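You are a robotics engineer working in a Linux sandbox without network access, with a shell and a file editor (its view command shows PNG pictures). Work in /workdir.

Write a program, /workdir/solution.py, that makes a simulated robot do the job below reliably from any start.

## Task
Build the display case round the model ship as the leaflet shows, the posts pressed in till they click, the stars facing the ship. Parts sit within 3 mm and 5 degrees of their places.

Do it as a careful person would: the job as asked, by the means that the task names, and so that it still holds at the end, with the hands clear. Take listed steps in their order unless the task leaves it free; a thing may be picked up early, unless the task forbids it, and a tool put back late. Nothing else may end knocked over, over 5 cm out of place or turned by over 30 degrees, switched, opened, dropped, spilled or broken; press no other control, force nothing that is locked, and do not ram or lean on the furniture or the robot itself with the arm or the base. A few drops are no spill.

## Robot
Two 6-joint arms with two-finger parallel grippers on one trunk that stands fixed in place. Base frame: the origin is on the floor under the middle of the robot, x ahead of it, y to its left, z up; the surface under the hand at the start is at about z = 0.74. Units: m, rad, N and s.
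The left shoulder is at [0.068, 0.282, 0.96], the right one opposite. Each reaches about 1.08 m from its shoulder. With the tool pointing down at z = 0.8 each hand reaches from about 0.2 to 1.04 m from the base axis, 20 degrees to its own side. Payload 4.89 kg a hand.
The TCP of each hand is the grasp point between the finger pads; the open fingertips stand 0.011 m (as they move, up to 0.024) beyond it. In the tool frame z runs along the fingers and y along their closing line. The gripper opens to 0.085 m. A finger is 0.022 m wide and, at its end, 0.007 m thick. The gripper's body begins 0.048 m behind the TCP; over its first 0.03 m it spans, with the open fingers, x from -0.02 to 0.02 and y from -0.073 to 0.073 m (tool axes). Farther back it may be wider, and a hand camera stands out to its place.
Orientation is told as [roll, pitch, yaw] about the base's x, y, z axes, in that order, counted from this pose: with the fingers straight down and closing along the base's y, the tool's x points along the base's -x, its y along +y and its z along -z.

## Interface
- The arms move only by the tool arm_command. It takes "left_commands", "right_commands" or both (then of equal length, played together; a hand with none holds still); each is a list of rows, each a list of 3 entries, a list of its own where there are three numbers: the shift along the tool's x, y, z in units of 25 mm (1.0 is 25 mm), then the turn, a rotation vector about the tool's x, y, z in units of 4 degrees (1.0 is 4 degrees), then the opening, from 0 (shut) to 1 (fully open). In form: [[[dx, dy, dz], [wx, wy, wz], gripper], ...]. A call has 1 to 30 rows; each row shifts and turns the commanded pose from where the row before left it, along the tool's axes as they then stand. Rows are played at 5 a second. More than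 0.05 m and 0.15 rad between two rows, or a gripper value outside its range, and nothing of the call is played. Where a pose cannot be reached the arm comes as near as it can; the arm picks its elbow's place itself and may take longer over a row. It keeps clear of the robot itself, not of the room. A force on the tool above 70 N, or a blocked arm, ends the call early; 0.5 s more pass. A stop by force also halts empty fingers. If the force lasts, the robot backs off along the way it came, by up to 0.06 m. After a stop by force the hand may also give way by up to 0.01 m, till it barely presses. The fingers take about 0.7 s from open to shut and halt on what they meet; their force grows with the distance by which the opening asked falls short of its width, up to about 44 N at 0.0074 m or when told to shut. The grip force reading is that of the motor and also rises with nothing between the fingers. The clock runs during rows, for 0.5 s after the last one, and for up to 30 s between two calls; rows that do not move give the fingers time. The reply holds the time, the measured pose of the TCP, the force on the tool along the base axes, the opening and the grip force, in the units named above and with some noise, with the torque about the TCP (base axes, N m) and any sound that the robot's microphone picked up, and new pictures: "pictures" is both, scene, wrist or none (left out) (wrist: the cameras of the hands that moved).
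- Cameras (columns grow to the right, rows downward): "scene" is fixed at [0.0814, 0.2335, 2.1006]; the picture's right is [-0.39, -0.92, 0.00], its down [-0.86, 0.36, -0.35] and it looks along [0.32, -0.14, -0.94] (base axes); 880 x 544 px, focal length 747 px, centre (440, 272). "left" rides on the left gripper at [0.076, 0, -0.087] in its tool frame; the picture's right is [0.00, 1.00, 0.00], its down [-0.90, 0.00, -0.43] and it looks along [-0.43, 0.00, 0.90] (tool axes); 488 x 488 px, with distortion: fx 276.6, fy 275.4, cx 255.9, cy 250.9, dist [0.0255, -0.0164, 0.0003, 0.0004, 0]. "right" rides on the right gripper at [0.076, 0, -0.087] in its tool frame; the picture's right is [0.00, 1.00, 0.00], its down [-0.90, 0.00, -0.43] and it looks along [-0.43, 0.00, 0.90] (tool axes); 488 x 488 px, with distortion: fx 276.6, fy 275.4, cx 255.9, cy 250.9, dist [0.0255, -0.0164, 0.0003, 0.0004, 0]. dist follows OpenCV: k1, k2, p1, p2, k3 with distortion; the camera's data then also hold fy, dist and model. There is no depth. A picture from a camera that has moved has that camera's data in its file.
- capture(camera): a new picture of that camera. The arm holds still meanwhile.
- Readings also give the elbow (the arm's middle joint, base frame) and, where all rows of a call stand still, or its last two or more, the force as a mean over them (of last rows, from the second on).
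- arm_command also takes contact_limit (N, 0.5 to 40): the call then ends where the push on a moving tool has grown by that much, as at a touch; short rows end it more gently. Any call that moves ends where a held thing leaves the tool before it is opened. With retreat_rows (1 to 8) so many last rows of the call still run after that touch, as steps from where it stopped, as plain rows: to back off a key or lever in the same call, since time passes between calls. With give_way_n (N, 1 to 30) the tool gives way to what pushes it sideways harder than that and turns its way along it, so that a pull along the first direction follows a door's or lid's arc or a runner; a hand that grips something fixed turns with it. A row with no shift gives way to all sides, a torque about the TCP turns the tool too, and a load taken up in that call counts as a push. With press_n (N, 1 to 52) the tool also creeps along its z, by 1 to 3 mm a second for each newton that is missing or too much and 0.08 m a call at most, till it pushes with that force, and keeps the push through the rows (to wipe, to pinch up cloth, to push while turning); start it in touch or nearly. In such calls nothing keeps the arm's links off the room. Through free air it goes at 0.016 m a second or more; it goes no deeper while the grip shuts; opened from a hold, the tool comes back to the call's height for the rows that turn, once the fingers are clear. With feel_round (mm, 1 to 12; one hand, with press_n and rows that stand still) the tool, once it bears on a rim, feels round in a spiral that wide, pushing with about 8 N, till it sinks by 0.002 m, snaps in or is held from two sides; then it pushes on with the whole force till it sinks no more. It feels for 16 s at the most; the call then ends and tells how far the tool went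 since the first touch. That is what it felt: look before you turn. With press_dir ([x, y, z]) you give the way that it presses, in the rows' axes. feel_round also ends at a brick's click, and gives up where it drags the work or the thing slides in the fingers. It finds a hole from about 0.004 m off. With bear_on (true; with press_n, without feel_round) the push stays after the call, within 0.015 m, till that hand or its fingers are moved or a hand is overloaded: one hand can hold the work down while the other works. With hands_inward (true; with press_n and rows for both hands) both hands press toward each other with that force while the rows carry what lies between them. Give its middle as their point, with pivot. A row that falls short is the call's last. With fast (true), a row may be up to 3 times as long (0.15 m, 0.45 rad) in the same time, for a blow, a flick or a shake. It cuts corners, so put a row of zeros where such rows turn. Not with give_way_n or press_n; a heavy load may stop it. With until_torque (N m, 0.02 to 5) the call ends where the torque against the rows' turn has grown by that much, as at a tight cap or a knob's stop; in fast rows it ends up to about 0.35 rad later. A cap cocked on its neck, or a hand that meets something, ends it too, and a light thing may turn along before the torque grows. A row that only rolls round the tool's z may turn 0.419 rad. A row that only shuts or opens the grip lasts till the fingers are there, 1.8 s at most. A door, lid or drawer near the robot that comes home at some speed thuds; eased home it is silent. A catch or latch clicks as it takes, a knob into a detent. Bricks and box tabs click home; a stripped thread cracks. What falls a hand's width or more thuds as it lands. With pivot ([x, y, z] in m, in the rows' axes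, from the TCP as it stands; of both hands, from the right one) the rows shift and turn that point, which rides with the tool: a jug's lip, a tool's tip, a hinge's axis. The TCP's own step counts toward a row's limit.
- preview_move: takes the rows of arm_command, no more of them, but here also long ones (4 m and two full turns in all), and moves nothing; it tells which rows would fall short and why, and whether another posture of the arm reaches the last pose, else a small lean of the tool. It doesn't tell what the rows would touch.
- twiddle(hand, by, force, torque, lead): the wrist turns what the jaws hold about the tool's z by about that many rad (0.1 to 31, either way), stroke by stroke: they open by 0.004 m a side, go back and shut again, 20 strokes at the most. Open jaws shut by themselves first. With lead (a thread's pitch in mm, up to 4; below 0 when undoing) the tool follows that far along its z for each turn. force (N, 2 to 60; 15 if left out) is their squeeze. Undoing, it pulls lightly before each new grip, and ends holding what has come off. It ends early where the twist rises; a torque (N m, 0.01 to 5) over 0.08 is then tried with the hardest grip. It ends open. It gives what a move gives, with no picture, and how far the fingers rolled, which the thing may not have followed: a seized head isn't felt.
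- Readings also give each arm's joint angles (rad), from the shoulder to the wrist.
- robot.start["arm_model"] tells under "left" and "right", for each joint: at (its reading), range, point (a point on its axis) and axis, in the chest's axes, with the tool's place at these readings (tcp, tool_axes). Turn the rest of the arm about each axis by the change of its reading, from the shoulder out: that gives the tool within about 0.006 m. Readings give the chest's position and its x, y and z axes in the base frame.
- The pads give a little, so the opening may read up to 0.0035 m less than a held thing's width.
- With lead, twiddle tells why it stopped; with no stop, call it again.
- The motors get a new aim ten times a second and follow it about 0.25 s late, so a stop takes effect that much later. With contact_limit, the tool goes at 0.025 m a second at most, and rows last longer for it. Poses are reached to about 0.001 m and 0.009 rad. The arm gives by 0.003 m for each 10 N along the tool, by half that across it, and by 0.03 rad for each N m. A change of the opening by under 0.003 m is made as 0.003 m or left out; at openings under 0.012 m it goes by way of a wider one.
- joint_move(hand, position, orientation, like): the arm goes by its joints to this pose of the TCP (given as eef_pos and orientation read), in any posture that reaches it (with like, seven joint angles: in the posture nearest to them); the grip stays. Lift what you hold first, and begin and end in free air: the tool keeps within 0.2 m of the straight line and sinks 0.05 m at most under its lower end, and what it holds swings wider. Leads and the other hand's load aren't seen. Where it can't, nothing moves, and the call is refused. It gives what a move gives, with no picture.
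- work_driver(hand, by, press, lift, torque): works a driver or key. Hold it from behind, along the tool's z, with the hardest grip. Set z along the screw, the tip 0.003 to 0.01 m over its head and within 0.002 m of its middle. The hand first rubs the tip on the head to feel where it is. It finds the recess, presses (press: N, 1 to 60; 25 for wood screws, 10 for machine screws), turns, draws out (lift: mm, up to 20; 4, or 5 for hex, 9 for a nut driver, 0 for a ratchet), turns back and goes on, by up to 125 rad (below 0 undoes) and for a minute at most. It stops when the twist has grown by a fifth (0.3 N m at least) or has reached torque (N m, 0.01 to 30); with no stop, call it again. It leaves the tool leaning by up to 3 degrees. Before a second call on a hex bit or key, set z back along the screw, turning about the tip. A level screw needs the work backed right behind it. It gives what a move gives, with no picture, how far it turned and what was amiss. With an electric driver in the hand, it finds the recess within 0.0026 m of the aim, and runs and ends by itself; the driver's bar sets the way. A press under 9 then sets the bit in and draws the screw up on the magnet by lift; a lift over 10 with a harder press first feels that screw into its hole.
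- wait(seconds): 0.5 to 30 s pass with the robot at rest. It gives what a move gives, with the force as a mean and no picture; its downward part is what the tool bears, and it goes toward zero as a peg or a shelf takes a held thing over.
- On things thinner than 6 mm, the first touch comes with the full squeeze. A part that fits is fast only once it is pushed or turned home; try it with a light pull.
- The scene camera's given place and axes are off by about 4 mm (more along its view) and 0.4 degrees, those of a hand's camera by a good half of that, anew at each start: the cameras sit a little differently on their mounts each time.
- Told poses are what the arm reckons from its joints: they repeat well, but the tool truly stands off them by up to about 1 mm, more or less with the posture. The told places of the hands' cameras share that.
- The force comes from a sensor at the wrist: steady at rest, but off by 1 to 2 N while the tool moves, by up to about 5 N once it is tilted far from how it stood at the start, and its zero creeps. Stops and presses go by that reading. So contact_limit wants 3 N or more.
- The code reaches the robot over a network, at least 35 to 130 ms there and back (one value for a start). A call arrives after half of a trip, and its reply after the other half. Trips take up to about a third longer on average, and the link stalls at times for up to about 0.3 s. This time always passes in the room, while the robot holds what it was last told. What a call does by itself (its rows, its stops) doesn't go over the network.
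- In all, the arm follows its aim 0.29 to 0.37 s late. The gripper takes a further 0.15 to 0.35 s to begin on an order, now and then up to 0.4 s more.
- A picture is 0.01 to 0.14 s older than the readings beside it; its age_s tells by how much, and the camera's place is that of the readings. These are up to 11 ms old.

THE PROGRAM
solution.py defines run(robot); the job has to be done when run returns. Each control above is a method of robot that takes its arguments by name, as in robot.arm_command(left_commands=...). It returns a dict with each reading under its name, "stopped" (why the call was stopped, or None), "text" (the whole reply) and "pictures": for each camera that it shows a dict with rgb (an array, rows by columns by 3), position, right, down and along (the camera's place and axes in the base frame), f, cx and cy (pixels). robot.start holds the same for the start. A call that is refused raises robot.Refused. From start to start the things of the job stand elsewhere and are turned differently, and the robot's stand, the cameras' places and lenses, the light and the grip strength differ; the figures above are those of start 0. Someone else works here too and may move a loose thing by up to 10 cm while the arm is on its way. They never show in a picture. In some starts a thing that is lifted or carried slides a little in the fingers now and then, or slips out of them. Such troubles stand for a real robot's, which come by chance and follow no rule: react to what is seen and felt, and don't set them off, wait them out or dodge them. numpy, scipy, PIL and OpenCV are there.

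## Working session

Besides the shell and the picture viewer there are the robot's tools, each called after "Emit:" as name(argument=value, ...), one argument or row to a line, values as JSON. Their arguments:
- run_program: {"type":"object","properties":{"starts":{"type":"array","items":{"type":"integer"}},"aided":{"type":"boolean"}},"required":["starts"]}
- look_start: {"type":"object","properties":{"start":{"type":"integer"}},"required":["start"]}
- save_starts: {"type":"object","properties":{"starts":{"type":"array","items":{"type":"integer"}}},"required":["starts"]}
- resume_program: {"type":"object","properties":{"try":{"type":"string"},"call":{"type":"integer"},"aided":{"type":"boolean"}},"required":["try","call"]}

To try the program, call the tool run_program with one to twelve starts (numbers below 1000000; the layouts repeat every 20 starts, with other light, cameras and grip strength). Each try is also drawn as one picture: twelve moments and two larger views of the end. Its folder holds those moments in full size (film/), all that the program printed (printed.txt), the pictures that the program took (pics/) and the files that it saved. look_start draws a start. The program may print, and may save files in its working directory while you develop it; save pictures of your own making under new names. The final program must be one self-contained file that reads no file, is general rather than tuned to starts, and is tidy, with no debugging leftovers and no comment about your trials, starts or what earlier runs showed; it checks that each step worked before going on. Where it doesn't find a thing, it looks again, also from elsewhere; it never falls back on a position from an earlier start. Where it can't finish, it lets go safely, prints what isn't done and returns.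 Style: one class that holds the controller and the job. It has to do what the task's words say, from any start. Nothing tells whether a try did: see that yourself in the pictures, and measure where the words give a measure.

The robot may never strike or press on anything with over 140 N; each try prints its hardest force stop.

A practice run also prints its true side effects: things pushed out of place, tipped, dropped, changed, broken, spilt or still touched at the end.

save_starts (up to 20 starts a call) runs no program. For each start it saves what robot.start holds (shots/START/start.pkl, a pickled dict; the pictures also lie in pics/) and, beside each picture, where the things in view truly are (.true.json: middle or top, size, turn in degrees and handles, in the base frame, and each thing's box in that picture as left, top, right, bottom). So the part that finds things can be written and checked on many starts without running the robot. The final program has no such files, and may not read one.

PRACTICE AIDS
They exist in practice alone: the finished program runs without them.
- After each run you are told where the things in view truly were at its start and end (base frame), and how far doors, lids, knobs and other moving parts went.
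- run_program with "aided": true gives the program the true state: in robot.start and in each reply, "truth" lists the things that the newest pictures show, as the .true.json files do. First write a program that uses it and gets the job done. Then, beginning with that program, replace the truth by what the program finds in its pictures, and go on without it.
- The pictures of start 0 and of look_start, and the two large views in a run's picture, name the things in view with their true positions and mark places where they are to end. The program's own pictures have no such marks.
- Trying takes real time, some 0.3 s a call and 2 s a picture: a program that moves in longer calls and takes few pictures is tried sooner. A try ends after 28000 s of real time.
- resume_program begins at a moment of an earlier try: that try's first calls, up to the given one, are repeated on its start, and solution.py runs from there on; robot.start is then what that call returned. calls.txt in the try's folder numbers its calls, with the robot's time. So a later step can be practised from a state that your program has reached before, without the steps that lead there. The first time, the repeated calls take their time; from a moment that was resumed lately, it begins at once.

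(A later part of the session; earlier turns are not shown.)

Emit:
run_program(
  starts=[0,1,2,3,4,5,6,7,8,9,10,11],
  aided=true,
)

```text
start 0: the program ran to its end; ended at 1199 s after 569 calls; force stops 0; side effects: none; picture: runs/041_start0/film.png
truly, at the start (base frame, m): model ship middle [0.506, 0.368, 0.764], turned -177.0 degrees; short clear panel middle [0.553, 0.225, 0.794], turned -90.0 degrees; short clear panel middle [0.603, 0.225, 0.794], turned -90.0 degrees; long clear panel middle [0.653, 0.225, 0.794], turned -90.0 degrees; starry panel middle [0.703, 0.225, 0.794], turned -90.0 degrees; clear cover middle [0.678, -0.25, 0.772], turned -90.0 degrees; corner post middle [0.528, -0.165, 0.808], turned -90.0 degrees; corner post middle [0.528, -0.225, 0.808], turned -90.0 degrees; corner post middle [0.528, -0.285, 0.808], turned -90.0 degrees; corner post middle [0.528, -0.345, 0.808], turned -90.0 degrees; black plinth middle [0.623, 0.0, 0.774], turned -90.0 degrees; project board middle [0.628, 0.0, 0.756], turned -90.0 degrees; leaflet middle [0.883, 0.0, 0.873], turned -90.0 degrees
truly, at the end (base frame, m): model ship middle [0.625, -0.008, 0.806], turned -90.0 degrees; short clear panel middle [0.625, -0.086, 0.818], turned 0.0 degrees; short clear panel middle [0.625, 0.086, 0.818], turned 0.0 degrees; long clear panel middle [0.569, 0.0, 0.818], turned -90.0 degrees; starry panel middle [0.681, 0.0, 0.818], turned -90.0 degrees; clear cover middle [0.625, 0.0, 0.877], turned -90.0 degrees; corner post middle [0.681, 0.086, 0.817], turned -90.0 degrees; corner post middle [0.569, 0.086, 0.817], turned -90.0 degrees; corner post middle [0.681, -0.086, 0.817], turned -90.0 degrees; corner post middle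 [0.569, -0.086, 0.817], turned -91.0 degrees
419 s: the left panel was dropped (forced)
546 s: the front panel was dropped (forced)
685 s: the front panel lay where no hand could take it
780 s: the front panel was not between the fingers
867 s: the front panel lay where no hand could take it
1038 s: the front panel was stood up and put back in its rack
The display case is built.

start 1: the program ran to its end; ended at 1322 s after 563 calls; force stops 0; side effects: none; picture: runs/041_start1/film.png
truly, at the start (base frame, m): model ship middle [0.663, 0.347, 0.764], turned 82.0 degrees; short clear panel middle [0.703, 0.225, 0.794], turned -90.0 degrees; short clear panel middle [0.753, 0.225, 0.794], turned -90.0 degrees; long clear panel middle [0.803, 0.225, 0.794], turned -90.0 degrees; starry panel middle [0.853, 0.225, 0.794], turned -90.0 degrees; clear cover middle [0.828, -0.25, 0.772], turned -90.0 degrees; corner post middle [0.678, -0.165, 0.808], turned -90.0 degrees; corner post middle [0.678, -0.225, 0.808], turned -90.0 degrees; corner post middle [0.678, -0.285, 0.808], turned -90.0 degrees; corner post middle [0.678, -0.345, 0.808], turned -90.0 degrees; black plinth middle [0.773, 0.0, 0.774], turned -90.0 degrees; project board middle [0.778, 0.0, 0.756], turned -90.0 degrees
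truly, at the end (base frame, m): model ship middle [0.773, -0.008, 0.806], turned -90.0 degrees; short clear panel middle [0.729, 0.231, 0.808], turned -90.0 degrees; short clear panel middle [0.754, 0.225, 0.794], turned -90.0 degrees; long clear panel middle [0.803, 0.225, 0.794], turned -90.0 degrees; starry panel middle [0.829, -0.001, 0.818], turned -90.0 degrees; clear cover middle [0.828, -0.25, 0.772], turned -90.0 degrees; corner post middle [0.829, 0.086, 0.817], turned -90.0 degrees; corner post middle [0.717, 0.086, 0.817], turned -91.0 degrees; corner post middle [0.828, -0.086, 0.817], turned -90.0 degrees; corner post middle [0.716, -0.086, 0.817], turned -90.0 degrees
321 s: the starry panel was dropped (forced)
451 s: the right panel was dropped (forced)
500 s: the right panel lay where no hand could take it
609 s: the right panel lay where no hand could take it
716 s: the right panel lay where no hand could take it
773 s: the right panel lay where no hand could take it
829 s: the right panel lay where no hand could take it
890 s: the right panel lay where no hand could take it
951 s: the right panel lay where no hand could take it
1012 s: the right panel lay where no hand could take it
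1072 s: the right panel lay where no hand could take it
1134 s: the right panel lay where no hand could take it
1194 s: the right panel lay where no hand could take it
1253 s: the right panel lay where no hand could take it
1309 s: the right panel lay where no hand could take it
Not done: right panel, left panel, front panel, cover

start 2: the program ran to its end; ended at 1636 s after 668 calls; force stops 0; side effects: none; picture: runs/041_start2/film.png
truly, at the start (base frame, m): model ship middle [0.513, 0.022, 0.755], turned 159.0 degrees; short clear panel middle [0.653, 0.225, 0.794], turned -90.0 degrees; short clear panel middle [0.703, 0.225, 0.794], turned -90.0 degrees; long clear panel middle [0.753, 0.225, 0.794], turned -90.0 degrees; starry panel middle [0.803, 0.225, 0.794], turned -90.0 degrees; clear cover middle [0.778, -0.25, 0.772], turned -90.0 degrees; corner post middle [0.628, -0.165, 0.808], turned -90.0 degrees; corner post middle [0.628, -0.225, 0.808], turned -90.0 degrees; corner post middle [0.628, -0.285, 0.808], turned -90.0 degrees; corner post middle [0.628, -0.345, 0.808], turned -90.0 degrees; black plinth middle [0.723, 0.0, 0.774], turned -90.0 degrees; project board middle [0.728, 0.0, 0.756], turned -90.0 degrees
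truly, at the end (base frame, m): model ship middle [0.591, -0.002, 0.806], turned -73.0 degrees; short clear panel middle [0.444, 0.196, 0.794], turned -72.0 degrees; short clear panel middle [0.506, 0.299, 0.794], turned -79.0 degrees; long clear panel middle [0.538, 0.23, 0.794], turned -71.0 degrees; starry panel middle [0.642, 0.022, 0.818], turned -73.0 degrees; clear cover middle [0.714, -0.216, 0.772], turned -72.0 degrees; corner post middle [0.616, 0.105, 0.817], turned -73.0 degrees; corner post middle [0.509, 0.072, 0.817], turned -73.0 degrees; corner post middle [0.667, -0.06, 0.817], turned -73.0 degrees; corner post middle [0.56, -0.093, 0.817], turned -73.0 degrees
384 s: the right panel was dropped (forced)
512 s: the right panel lay where no hand could take it
656 s: the right panel could not be reached for something in the way
743 s: the right panel was not between the fingers
838 s: the right panel was not between the fingers
929 s: the right panel was not between the fingers
1029 s: the right panel was not between the fingers
1118 s: the right panel was not between the fingers
1205 s: the right panel was not between the fingers
1290 s: the right panel could not be reached for something in the way
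1373 s: the right panel could not be reached for something in the way
1459 s: the right panel could not be reached for something in the way
1548 s: the right panel could not be reached for something in the way
1631 s: the right panel could not be reached for something in the way
Not done: right panel, left panel, front panel, cover

start 3: the program ran to its end; ended at 1778 s after 781 calls; force stops 0; side effects: none; picture: runs/041_start3/film.png
truly, at the start (base frame, m): model ship middle [0.631, 0.439, 0.761], turned 156.0 degrees; short clear panel middle [0.553, 0.225, 0.794], turned -90.0 degrees; short clear panel middle [0.603, 0.225, 0.794], turned -90.0 degrees; long clear panel middle [0.653, 0.225, 0.794], turned -90.0 degrees; starry panel middle [0.703, 0.225, 0.794], turned -90.0 degrees; clear cover middle [0.678, -0.25, 0.772], turned -90.0 degrees; corner post middle [0.528, -0.165, 0.808], turned -90.0 degrees; corner post middle [0.528, -0.225, 0.808], turned -90.0 degrees; corner post middle [0.528, -0.285, 0.808], turned -90.0 degrees; corner post middle [0.528, -0.345, 0.808], turned -90.0 degrees; black plinth middle [0.623, 0.0, 0.774], turned -90.0 degrees; project board middle [0.628, 0.0, 0.756], turned -90.0 degrees; leaflet middle [0.883, 0.0, 0.873], turned -90.0 degrees
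truly, at the end (base frame, m): model ship middle [0.624, -0.009, 0.806], turned -90.0 degrees; short clear panel middle [0.624, 0.085, 0.818], turned 0.0 degrees; short clear panel middle [0.624, -0.087, 0.818], turned 0.0 degrees; long clear panel middle [0.568, -0.001, 0.818], turned 90.0 degrees; starry panel middle [0.68, -0.001, 0.818], turned -90.0 degrees; clear cover middle [0.624, -0.001, 0.877], turned -90.0 degrees; corner post middle [0.681, 0.085, 0.817], turned -90.0 degrees; corner post middle [0.569, 0.085, 0.817], turned -90.0 degrees; corner post middle [0.68, -0.087, 0.817], turned -91.0 degrees; corner post middle [0.568, -0.087, 0.817], turned -90.0 degrees
417 s: the left panel was dropped (forced)
469 s: the left panel lay where no hand could take it
586 s: the left panel lay where no hand could take it
686 s: the left panel was not between the fingers
774 s: the left panel lay where no hand could take it
949 s: the left panel was stood up and put back in its rack
1085 s: the front panel was dropped (forced)
1196 s: the front panel lay where no hand could take it
1268 s: the front panel could not be reached for something in the way
1346 s: the front panel could not be reached for something in the way
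1425 s: the front panel could not be reached for something in the way
1507 s: the front panel could not be reached for something in the way
1622 s: the front panel was set down for a new grip
The display case is built.

start 4: the program ran to its end; ended at 1281 s after 512 calls; force stops 0; side effects: none; picture: runs/041_start4/film.png
truly, at the start (base frame, m): model ship middle [0.824, 0.42, 0.764], turned 102.0 degrees; short clear panel middle [0.653, 0.225, 0.794], turned -90.0 degrees; short clear panel middle [0.703, 0.225, 0.794], turned -90.0 degrees; long clear panel middle [0.753, 0.225, 0.794], turned -90.0 degrees; starry panel middle [0.803, 0.225, 0.794], turned -90.0 degrees; clear cover middle [0.778, -0.25, 0.772], turned -90.0 degrees; corner post middle [0.628, -0.165, 0.808], turned -90.0 degrees; corner post middle [0.628, -0.225, 0.808], turned -90.0 degrees; corner post middle [0.628, -0.285, 0.808], turned -90.0 degrees; corner post middle [0.628, -0.345, 0.808], turned -90.0 degrees; black plinth middle [0.723, 0.0, 0.774], turned -90.0 degrees; project board middle [0.728, 0.0, 0.756], turned -90.0 degrees
truly, at the end (base frame, m): model ship middle [0.723, -0.008, 0.806], turned -90.0 degrees; short clear panel middle [0.653, 0.225, 0.794], turned -90.0 degrees; short clear panel middle [0.729, 0.236, 0.808], turned -90.0 degrees; long clear panel middle [0.755, 0.225, 0.794], turned -90.0 degrees; starry panel middle [0.779, 0.0, 0.818], turned -90.0 degrees; clear cover middle [0.778, -0.25, 0.772], turned -90.0 degrees; corner post middle [0.779, 0.086, 0.817], turned -90.0 degrees; corner post middle [0.667, 0.086, 0.817], turned -90.0 degrees; corner post middle [0.779, -0.086, 0.817], turned -90.0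 degrees; corner post middle [0.667, -0.086, 0.817], turned -90.0 degrees
337 s: the starry panel was dropped (forced)
467 s: the right panel was dropped (forced)
519 s: the right panel lay where no hand could take it
577 s: the right panel lay where no hand could take it
639 s: the right panel lay where no hand could take it
701 s: the right panel lay where no hand could take it
763 s: the right panel lay where no hand could take it
826 s: the right panel lay where no hand could take it
888 s: the right panel lay where no hand could take it
952 s: the right panel lay where no hand could take it
1014 s: the right panel lay where no hand could take it
1078 s: the right panel lay where no hand could take it
1141 s: the right panel lay where no hand could take it
1205 s: the right panel lay where no hand could take it
1268 s: the right panel lay where no hand could take it
Not done: right panel, left panel, front panel, cover

start 5: the program ran to its end; ended at 1663 s after 691 calls; force stops 0; side effects: none; picture: runs/041_start5/film.png
truly, at the start (base frame, m): model ship middle [0.896, 0.464, 0.755], turned 56.0 degrees; short clear panel middle [0.653, 0.225, 0.794], turned -90.0 degrees; short clear panel middle [0.703, 0.225, 0.794], turned -90.0 degrees; long clear panel middle [0.753, 0.225, 0.794], turned -90.0 degrees; starry panel middle [0.803, 0.225, 0.794], turned -90.0 degrees; clear cover middle [0.778, -0.25, 0.772], turned -90.0 degrees; corner post middle [0.628, -0.165, 0.808], turned -90.0 degrees; corner post middle [0.628, -0.225, 0.808], turned -90.0 degrees; corner post middle [0.628, -0.285, 0.808], turned -90.0 degrees; corner post middle [0.628, -0.345, 0.808], turned -90.0 degrees; black plinth middle [0.723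, 0.0, 0.774], turned -90.0 degrees; project board middle [0.728, 0.0, 0.756], turned -90.0 degrees
truly, at the end (base frame, m): model ship middle [0.724, -0.008, 0.806], turned -90.0 degrees; short clear panel middle [0.654, 0.225, 0.794], turned -90.0 degrees; short clear panel middle [0.73, 0.225, 0.807], turned -90.0 degrees; long clear panel middle [0.755, 0.225, 0.794], turned -90.0 degrees; starry panel middle [0.78, 0.0, 0.818], turned -90.0 degrees; clear cover middle [0.778, -0.25, 0.772], turned -90.0 degrees; corner post middle [0.78, 0.086, 0.817], turned -90.0 degrees; corner post middle [0.668, 0.086, 0.817], turned -90.0 degrees; corner post middle [0.78, -0.086, 0.817], turned -90.0 degrees; corner post middle [0.668, -0.086, 0.817], turned -90.0 degrees
112 s: the ship slipped out of the fingers
432 s: the starry panel was dropped (forced)
588 s: the starry panel lay where no hand could take it
704 s: the starry panel was stood up and put back in its rack
837 s: the right panel was dropped (forced)
890 s: the right panel lay where no hand could take it
950 s: the right panel lay where no hand could take it
1014 s: the right panel lay where no hand could take it
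1078 s: the right panel lay where no hand could take it
1143 s: the right panel lay where no hand could take it
1207 s: the right panel lay where no hand could take it
1270 s: the right panel lay where no hand could take it
1333 s: the right panel lay where no hand could take it
1396 s: the right panel lay where no hand could take it
1459 s: the right panel lay where no hand could take it
1523 s: the right panel lay where no hand could take it
1586 s: the right panel lay where no hand could take it
1650 s: the right panel lay where no hand could take it
Not done: right panel, left panel, front panel, cover

start 6: the program ran to its end; ended at 948 s after 428 calls; force stops 0; side effects: none; picture: runs/041_start6/film.png
truly, at the start (base frame, m): model ship middle [0.628, 0.311, 0.764], turned 152.0 degrees; short clear panel middle [0.703, 0.225, 0.794], turned -90.0 degrees; short clear panel middle [0.753, 0.225, 0.794], turned -90.0 degrees; long clear panel middle [0.803, 0.225, 0.794], turned -90.0 degrees; starry panel middle [0.853, 0.225, 0.794], turned -90.0 degrees; clear cover middle [0.828, -0.25, 0.772], turned -90.0 degrees; corner post middle [0.678, -0.165, 0.808], turned -90.0 degrees; corner post middle [0.678, -0.225, 0.808], turned -90.0 degrees; corner post middle [0.678, -0.285, 0.808], turned -90.0 degrees; corner post middle [0.678, -0.345, 0.808], turned -90.0 degrees; black plinth middle [0.773, 0.0, 0.774], turned -90.0 degrees; project board middle [0.778, 0.0, 0.756], turned -90.0 degrees
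truly, at the end (base frame, m): model ship middle [0.77, -0.007, 0.806], turned -90.0 degrees; short clear panel middle [0.77, -0.085, 0.818], turned 0.0 degrees; short clear panel middle [0.77, 0.087, 0.818], turned 0.0 degrees; long clear panel middle [0.714, 0.001, 0.818], turned -90.0 degrees; starry panel middle [0.826, 0.0, 0.818], turned -90.0 degrees; clear cover middle [0.77, 0.001, 0.877], turned -90.0 degrees; corner post middle [0.826, 0.087, 0.817], turned -90.0 degrees; corner post middle [0.714, 0.087, 0.817], turned -90.0 degrees; corner post middle [0.826, -0.085, 0.817], turned -90.0 degrees; corner post middle [0.714, -0.085, 0.817], turned -90.0 degrees
97 s: the ship slipped out of the fingers
300 s: the back right post slipped out of the fingers
514 s: the right panel slipped out of the fingers
651 s: the left panel was dropped (forced)
788 s: the front panel was dropped (forced)
The display case is built.

start 7: the program ran to its end; ended at 2169 s after 862 calls; force stops 0; side effects: none; picture: runs/041_start7/film.png
truly, at the start (base frame, m): model ship middle [0.622, 0.092, 0.764], turned -134.0 degrees; short clear panel middle [0.703, 0.225, 0.794], turned -90.0 degrees; short clear panel middle [0.753, 0.225, 0.794], turned -90.0 degrees; long clear panel middle [0.803, 0.225, 0.794], turned -90.0 degrees; starry panel middle [0.853, 0.225, 0.794], turned -90.0 degrees; clear cover middle [0.828, -0.25, 0.772], turned -90.0 degrees; corner post middle [0.678, -0.165, 0.808], turned -90.0 degrees; corner post middle [0.678, -0.225, 0.808], turned -90.0 degrees; corner post middle [0.678, -0.285, 0.808], turned -90.0 degrees; corner post middle [0.678, -0.345, 0.808], turned -90.0 degrees; black plinth middle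 [0.773, 0.0, 0.774], turned -90.0 degrees; project board middle [0.778, 0.0, 0.756], turned -90.0 degrees
truly, at the end (base frame, m): model ship middle [0.774, -0.008, 0.806], turned -90.0 degrees; short clear panel middle [0.702, 0.225, 0.794], turned -90.0 degrees; short clear panel middle [0.727, 0.23, 0.808], turned -90.0 degrees; long clear panel middle [0.803, 0.225, 0.794], turned -90.0 degrees; starry panel middle [0.829, -0.001, 0.818], turned -90.0 degrees; clear cover middle [0.828, -0.25, 0.772], turned -90.0 degrees; corner post middle [0.83, 0.086, 0.817], turned -89.0 degrees; corner post middle [0.718, 0.086, 0.817], turned -90.0 degrees; corner post middle [0.829, -0.086, 0.817], turned -90.0 degrees; corner post middle [0.717, -0.086, 0.817], turned -90.0 degrees
405 s: the right panel was dropped (forced)
469 s: the right panel is not where it was
819 s: the right panel is nowhere to be seen
901 s: the right panel was not between the fingers
1253 s: the right panel is nowhere to be seen
1559 s: the right panel is nowhere to be seen
1633 s: the right panel is not where it was
1769 s: the right panel lay where no hand could take it
1827 s: the right panel lay where no hand could take it
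1884 s: the right panel lay where no hand could take it
1972 s: the right panel lay where no hand could take it
2033 s: the right panel lay where no hand could take it
2095 s: the right panel lay where no hand could take it
2157 s: the right panel lay where no hand could take it
Not done: right panel, left panel, front panel, cover

start 8: the program ran to its end; ended at 1012 s after 488 calls; force stops 0; side effects: none; picture: runs/041_start8/film.png
truly, at the start (base frame, m): model ship middle [0.683, 0.43, 0.764], turned 69.0 degrees; short clear panel middle [0.603, 0.225, 0.794], turned -90.0 degrees; short clear panel middle [0.653, 0.225, 0.794], turned -90.0 degrees; long clear panel middle [0.703, 0.225, 0.794], turned -90.0 degrees; starry panel middle [0.753, 0.225, 0.794], turned -90.0 degrees; clear cover middle [0.728, -0.25, 0.772], turned -90.0 degrees; corner post middle [0.578, -0.165, 0.808], turned -90.0 degrees; corner post middle [0.578, -0.225, 0.808], turned -90.0 degrees; corner post middle [0.578, -0.285, 0.808], turned -90.0 degrees; corner post middle [0.578, -0.345, 0.808], turned -90.0 degrees; black plinth middle [0.673, 0.0, 0.774], turned -90.0 degrees; project board middle [0.678, 0.0, 0.756], turned -90.0 degrees; leaflet middle [0.933, 0.0, 0.873], turned -90.0 degrees
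truly, at the end (base frame, m): model ship middle [0.673, -0.008, 0.806], turned -90.0 degrees; short clear panel middle [0.673, 0.086, 0.818], turned 0.0 degrees; short clear panel middle [0.673, -0.086, 0.818], turned 0.0 degrees; long clear panel middle [0.617, -0.001, 0.818], turned -90.0 degrees; starry panel middle [0.73, -0.001, 0.818], turned -90.0 degrees; clear cover middle [0.673, -0.001, 0.877], turned -90.0 degrees; corner post middle [0.73, 0.086, 0.817], turned -90.0 degrees; corner post middle [0.618, 0.086, 0.817], turned -90.0 degrees; corner post middle [0.729, -0.086, 0.817], turned -90.0 degrees; corner post middle [0.617, -0.086, 0.817], turned -90.0 degrees
364 s: the right panel was dropped (forced)
497 s: the left panel was dropped (forced)
624 s: the front panel was dropped (forced)
731 s: the front panel lay where no hand could take it
856 s: the front panel was stood up and put back in its rack
The display case is built.

start 9: the program ran to its end; ended at 1185 s after 460 calls; force stops 0; side effects: none; picture: runs/041_start9/film.png
truly, at the start (base frame, m): model ship middle [0.698, 0.379, 0.764], turned -13.0 degrees; short clear panel middle [0.703, 0.225, 0.794], turned -90.0 degrees; short clear panel middle [0.753, 0.225, 0.794], turned -90.0 degrees; long clear panel middle [0.803, 0.225, 0.794], turned -90.0 degrees; starry panel middle [0.853, 0.225, 0.794], turned -90.0 degrees; clear cover middle [0.828, -0.25, 0.772], turned -90.0 degrees; corner post middle [0.678, -0.165, 0.808], turned -90.0 degrees; corner post middle [0.678, -0.225, 0.808], turned -90.0 degrees; corner post middle [0.678, -0.285, 0.808], turned -90.0 degrees; corner post middle [0.678, -0.345, 0.808], turned -90.0 degrees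; black plinth middle [0.773, 0.0, 0.774], turned -90.0 degrees; project board middle [0.778, 0.0, 0.756], turned -90.0 degrees
truly, at the end (base frame, m): model ship middle [0.775, -0.009, 0.806], turned -90.0 degrees; short clear panel middle [0.703, 0.225, 0.794], turned -90.0 degrees; short clear panel middle [0.753, 0.225, 0.794], turned -90.0 degrees; long clear panel middle [0.803, 0.225, 0.794], turned -90.0 degrees; starry panel middle [0.899, 0.226, 0.761], turned -98.0 degrees; clear cover middle [0.828, -0.25, 0.772], turned -90.0 degrees; corner post middle [0.83, 0.085, 0.817], turned -90.0 degrees; corner post middle [0.718, 0.085, 0.817], turned -90.0 degrees; corner post middle [0.831, -0.087, 0.817], turned -90.0 degrees; corner post middle [0.719, -0.087, 0.817], turned -90.0 degrees
211 s: the front left post did not go in
338 s: the starry panel was dropped (forced)
391 s: the starry panel lay where no hand could take it
450 s: the starry panel lay where no hand could take it
515 s: the starry panel lay where no hand could take it
580 s: the starry panel lay where no hand could take it
645 s: the starry panel lay where no hand could take it
711 s: the starry panel lay where no hand could take it
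776 s: the starry panel lay where no hand could take it
839 s: the starry panel lay where no hand could take it
906 s: the starry panel lay where no hand could take it
972 s: the starry panel lay where no hand could take it
1038 s: the starry panel lay where no hand could take it
1105 s: the starry panel lay where no hand could take it
1170 s: the starry panel lay where no hand could take it
Not done: starry panel, right panel, left panel, front panel, cover

start 10: the program ran to its end; ended at 1153 s after 541 calls; force stops 0; side effects: none; picture: runs/041_start10/film.png
truly, at the start (base frame, m): model ship middle [0.71, 0.365, 0.764], turned 161.0 degrees; short clear panel middle [0.703, 0.225, 0.794], turned -90.0 degrees; short clear panel middle [0.753, 0.225, 0.794], turned -90.0 degrees; long clear panel middle [0.803, 0.225, 0.794], turned -90.0 degrees; starry panel middle [0.853, 0.225, 0.794], turned -90.0 degrees; clear cover middle [0.828, -0.25, 0.772], turned -90.0 degrees; corner post middle [0.678, -0.165, 0.808], turned -90.0 degrees; corner post middle [0.678, -0.225, 0.808], turned -90.0 degrees; corner post middle [0.678, -0.285, 0.808], turned -90.0 degrees; corner post middle [0.678, -0.345, 0.808], turned -90.0 degrees; black plinth middle [0.773, 0.0, 0.774], turned -90.0 degrees; project board middle [0.778, 0.0, 0.756], turned -90.0 degrees
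truly, at the end (base frame, m): model ship middle [0.774, -0.008, 0.806], turned -90.0 degrees; short clear panel middle [0.774, -0.086, 0.818], turned 0.0 degrees; short clear panel middle [0.774, 0.086, 0.818], turned 0.0 degrees; long clear panel middle [0.719, 0.0, 0.818], turned -90.0 degrees; starry panel middle [0.83, 0.001, 0.818], turned -90.0 degrees; clear cover middle [0.774, 0.0, 0.877], turned -90.0 degrees; corner post middle [0.83, 0.086, 0.817], turned -90.0 degrees; corner post middle [0.718, 0.086, 0.817], turned -89.0 degrees; corner post middle [0.83, -0.086, 0.817], turned -90.0 degrees; corner post middle [0.718, -0.086, 0.817], turned -90.0 degrees
324 s: the starry panel was dropped (forced)
451 s: the right panel was dropped (forced)
580 s: the left panel was dropped (forced)
717 s: the front panel was dropped (forced)
825 s: the front panel lay where no hand could take it
993 s: the front panel was stood up and put back in its rack
The display case is built.

start 11: the program ran to its end; ended at 1169 s after 474 calls; force stops 0; side effects: none; picture: runs/041_start11/film.png
truly, at the start (base frame, m): model ship middle [0.767, 0.493, 0.755], turned -67.0 degrees; short clear panel middle [0.703, 0.225, 0.794], turned -90.0 degrees; short clear panel middle [0.753, 0.225, 0.794], turned -90.0 degrees; long clear panel middle [0.803, 0.225, 0.794], turned -90.0 degrees; starry panel middle [0.853, 0.225, 0.794], turned -90.0 degrees; clear cover middle [0.828, -0.25, 0.772], turned -90.0 degrees; corner post middle [0.678, -0.165, 0.808], turned -90.0 degrees; corner post middle [0.678, -0.225, 0.808], turned -90.0 degrees; corner post middle [0.678, -0.285, 0.808], turned -90.0 degrees; corner post middle [0.678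, -0.345, 0.808], turned -90.0 degrees; black plinth middle [0.773, 0.0, 0.774], turned -90.0 degrees; project board middle [0.778, 0.0, 0.756], turned -90.0 degrees
truly, at the end (base frame, m): model ship middle [0.774, -0.009, 0.806], turned -90.0 degrees; short clear panel middle [0.703, 0.225, 0.794], turned -90.0 degrees; short clear panel middle [0.753, 0.225, 0.794], turned -90.0 degrees; long clear panel middle [0.803, 0.225, 0.794], turned -90.0 degrees; starry panel middle [0.9, 0.234, 0.761], turned -100.0 degrees; clear cover middle [0.828, -0.25, 0.772], turned -90.0 degrees; corner post middle [0.83, 0.086, 0.817], turned -90.0 degrees; corner post middle [0.718, 0.086, 0.817], turned -90.0 degrees; corner post middle [0.83, -0.086, 0.817], turned -90.0 degrees; corner post middle [0.718, -0.086, 0.817], turned -90.0 degrees
111 s: the ship did not go in
344 s: the starry panel was dropped (forced)
395 s: the starry panel lay where no hand could take it
453 s: the starry panel lay where no hand could take it
517 s: the starry panel lay where no hand could take it
580 s: the starry panel lay where no hand could take it
643 s: the starry panel lay where no hand could take it
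707 s: the starry panel lay where no hand could take it
770 s: the starry panel lay where no hand could take it
834 s: the starry panel lay where no hand could take it
900 s: the starry panel lay where no hand could take it
963 s: the starry panel lay where no hand could take it
1027 s: the starry panel lay where no hand could take it
1092 s: the starry panel lay where no hand could take it
1156 s: the starry panel lay where no hand could take it
Not done: starry panel, right panel, left panel, front panel, cover
```

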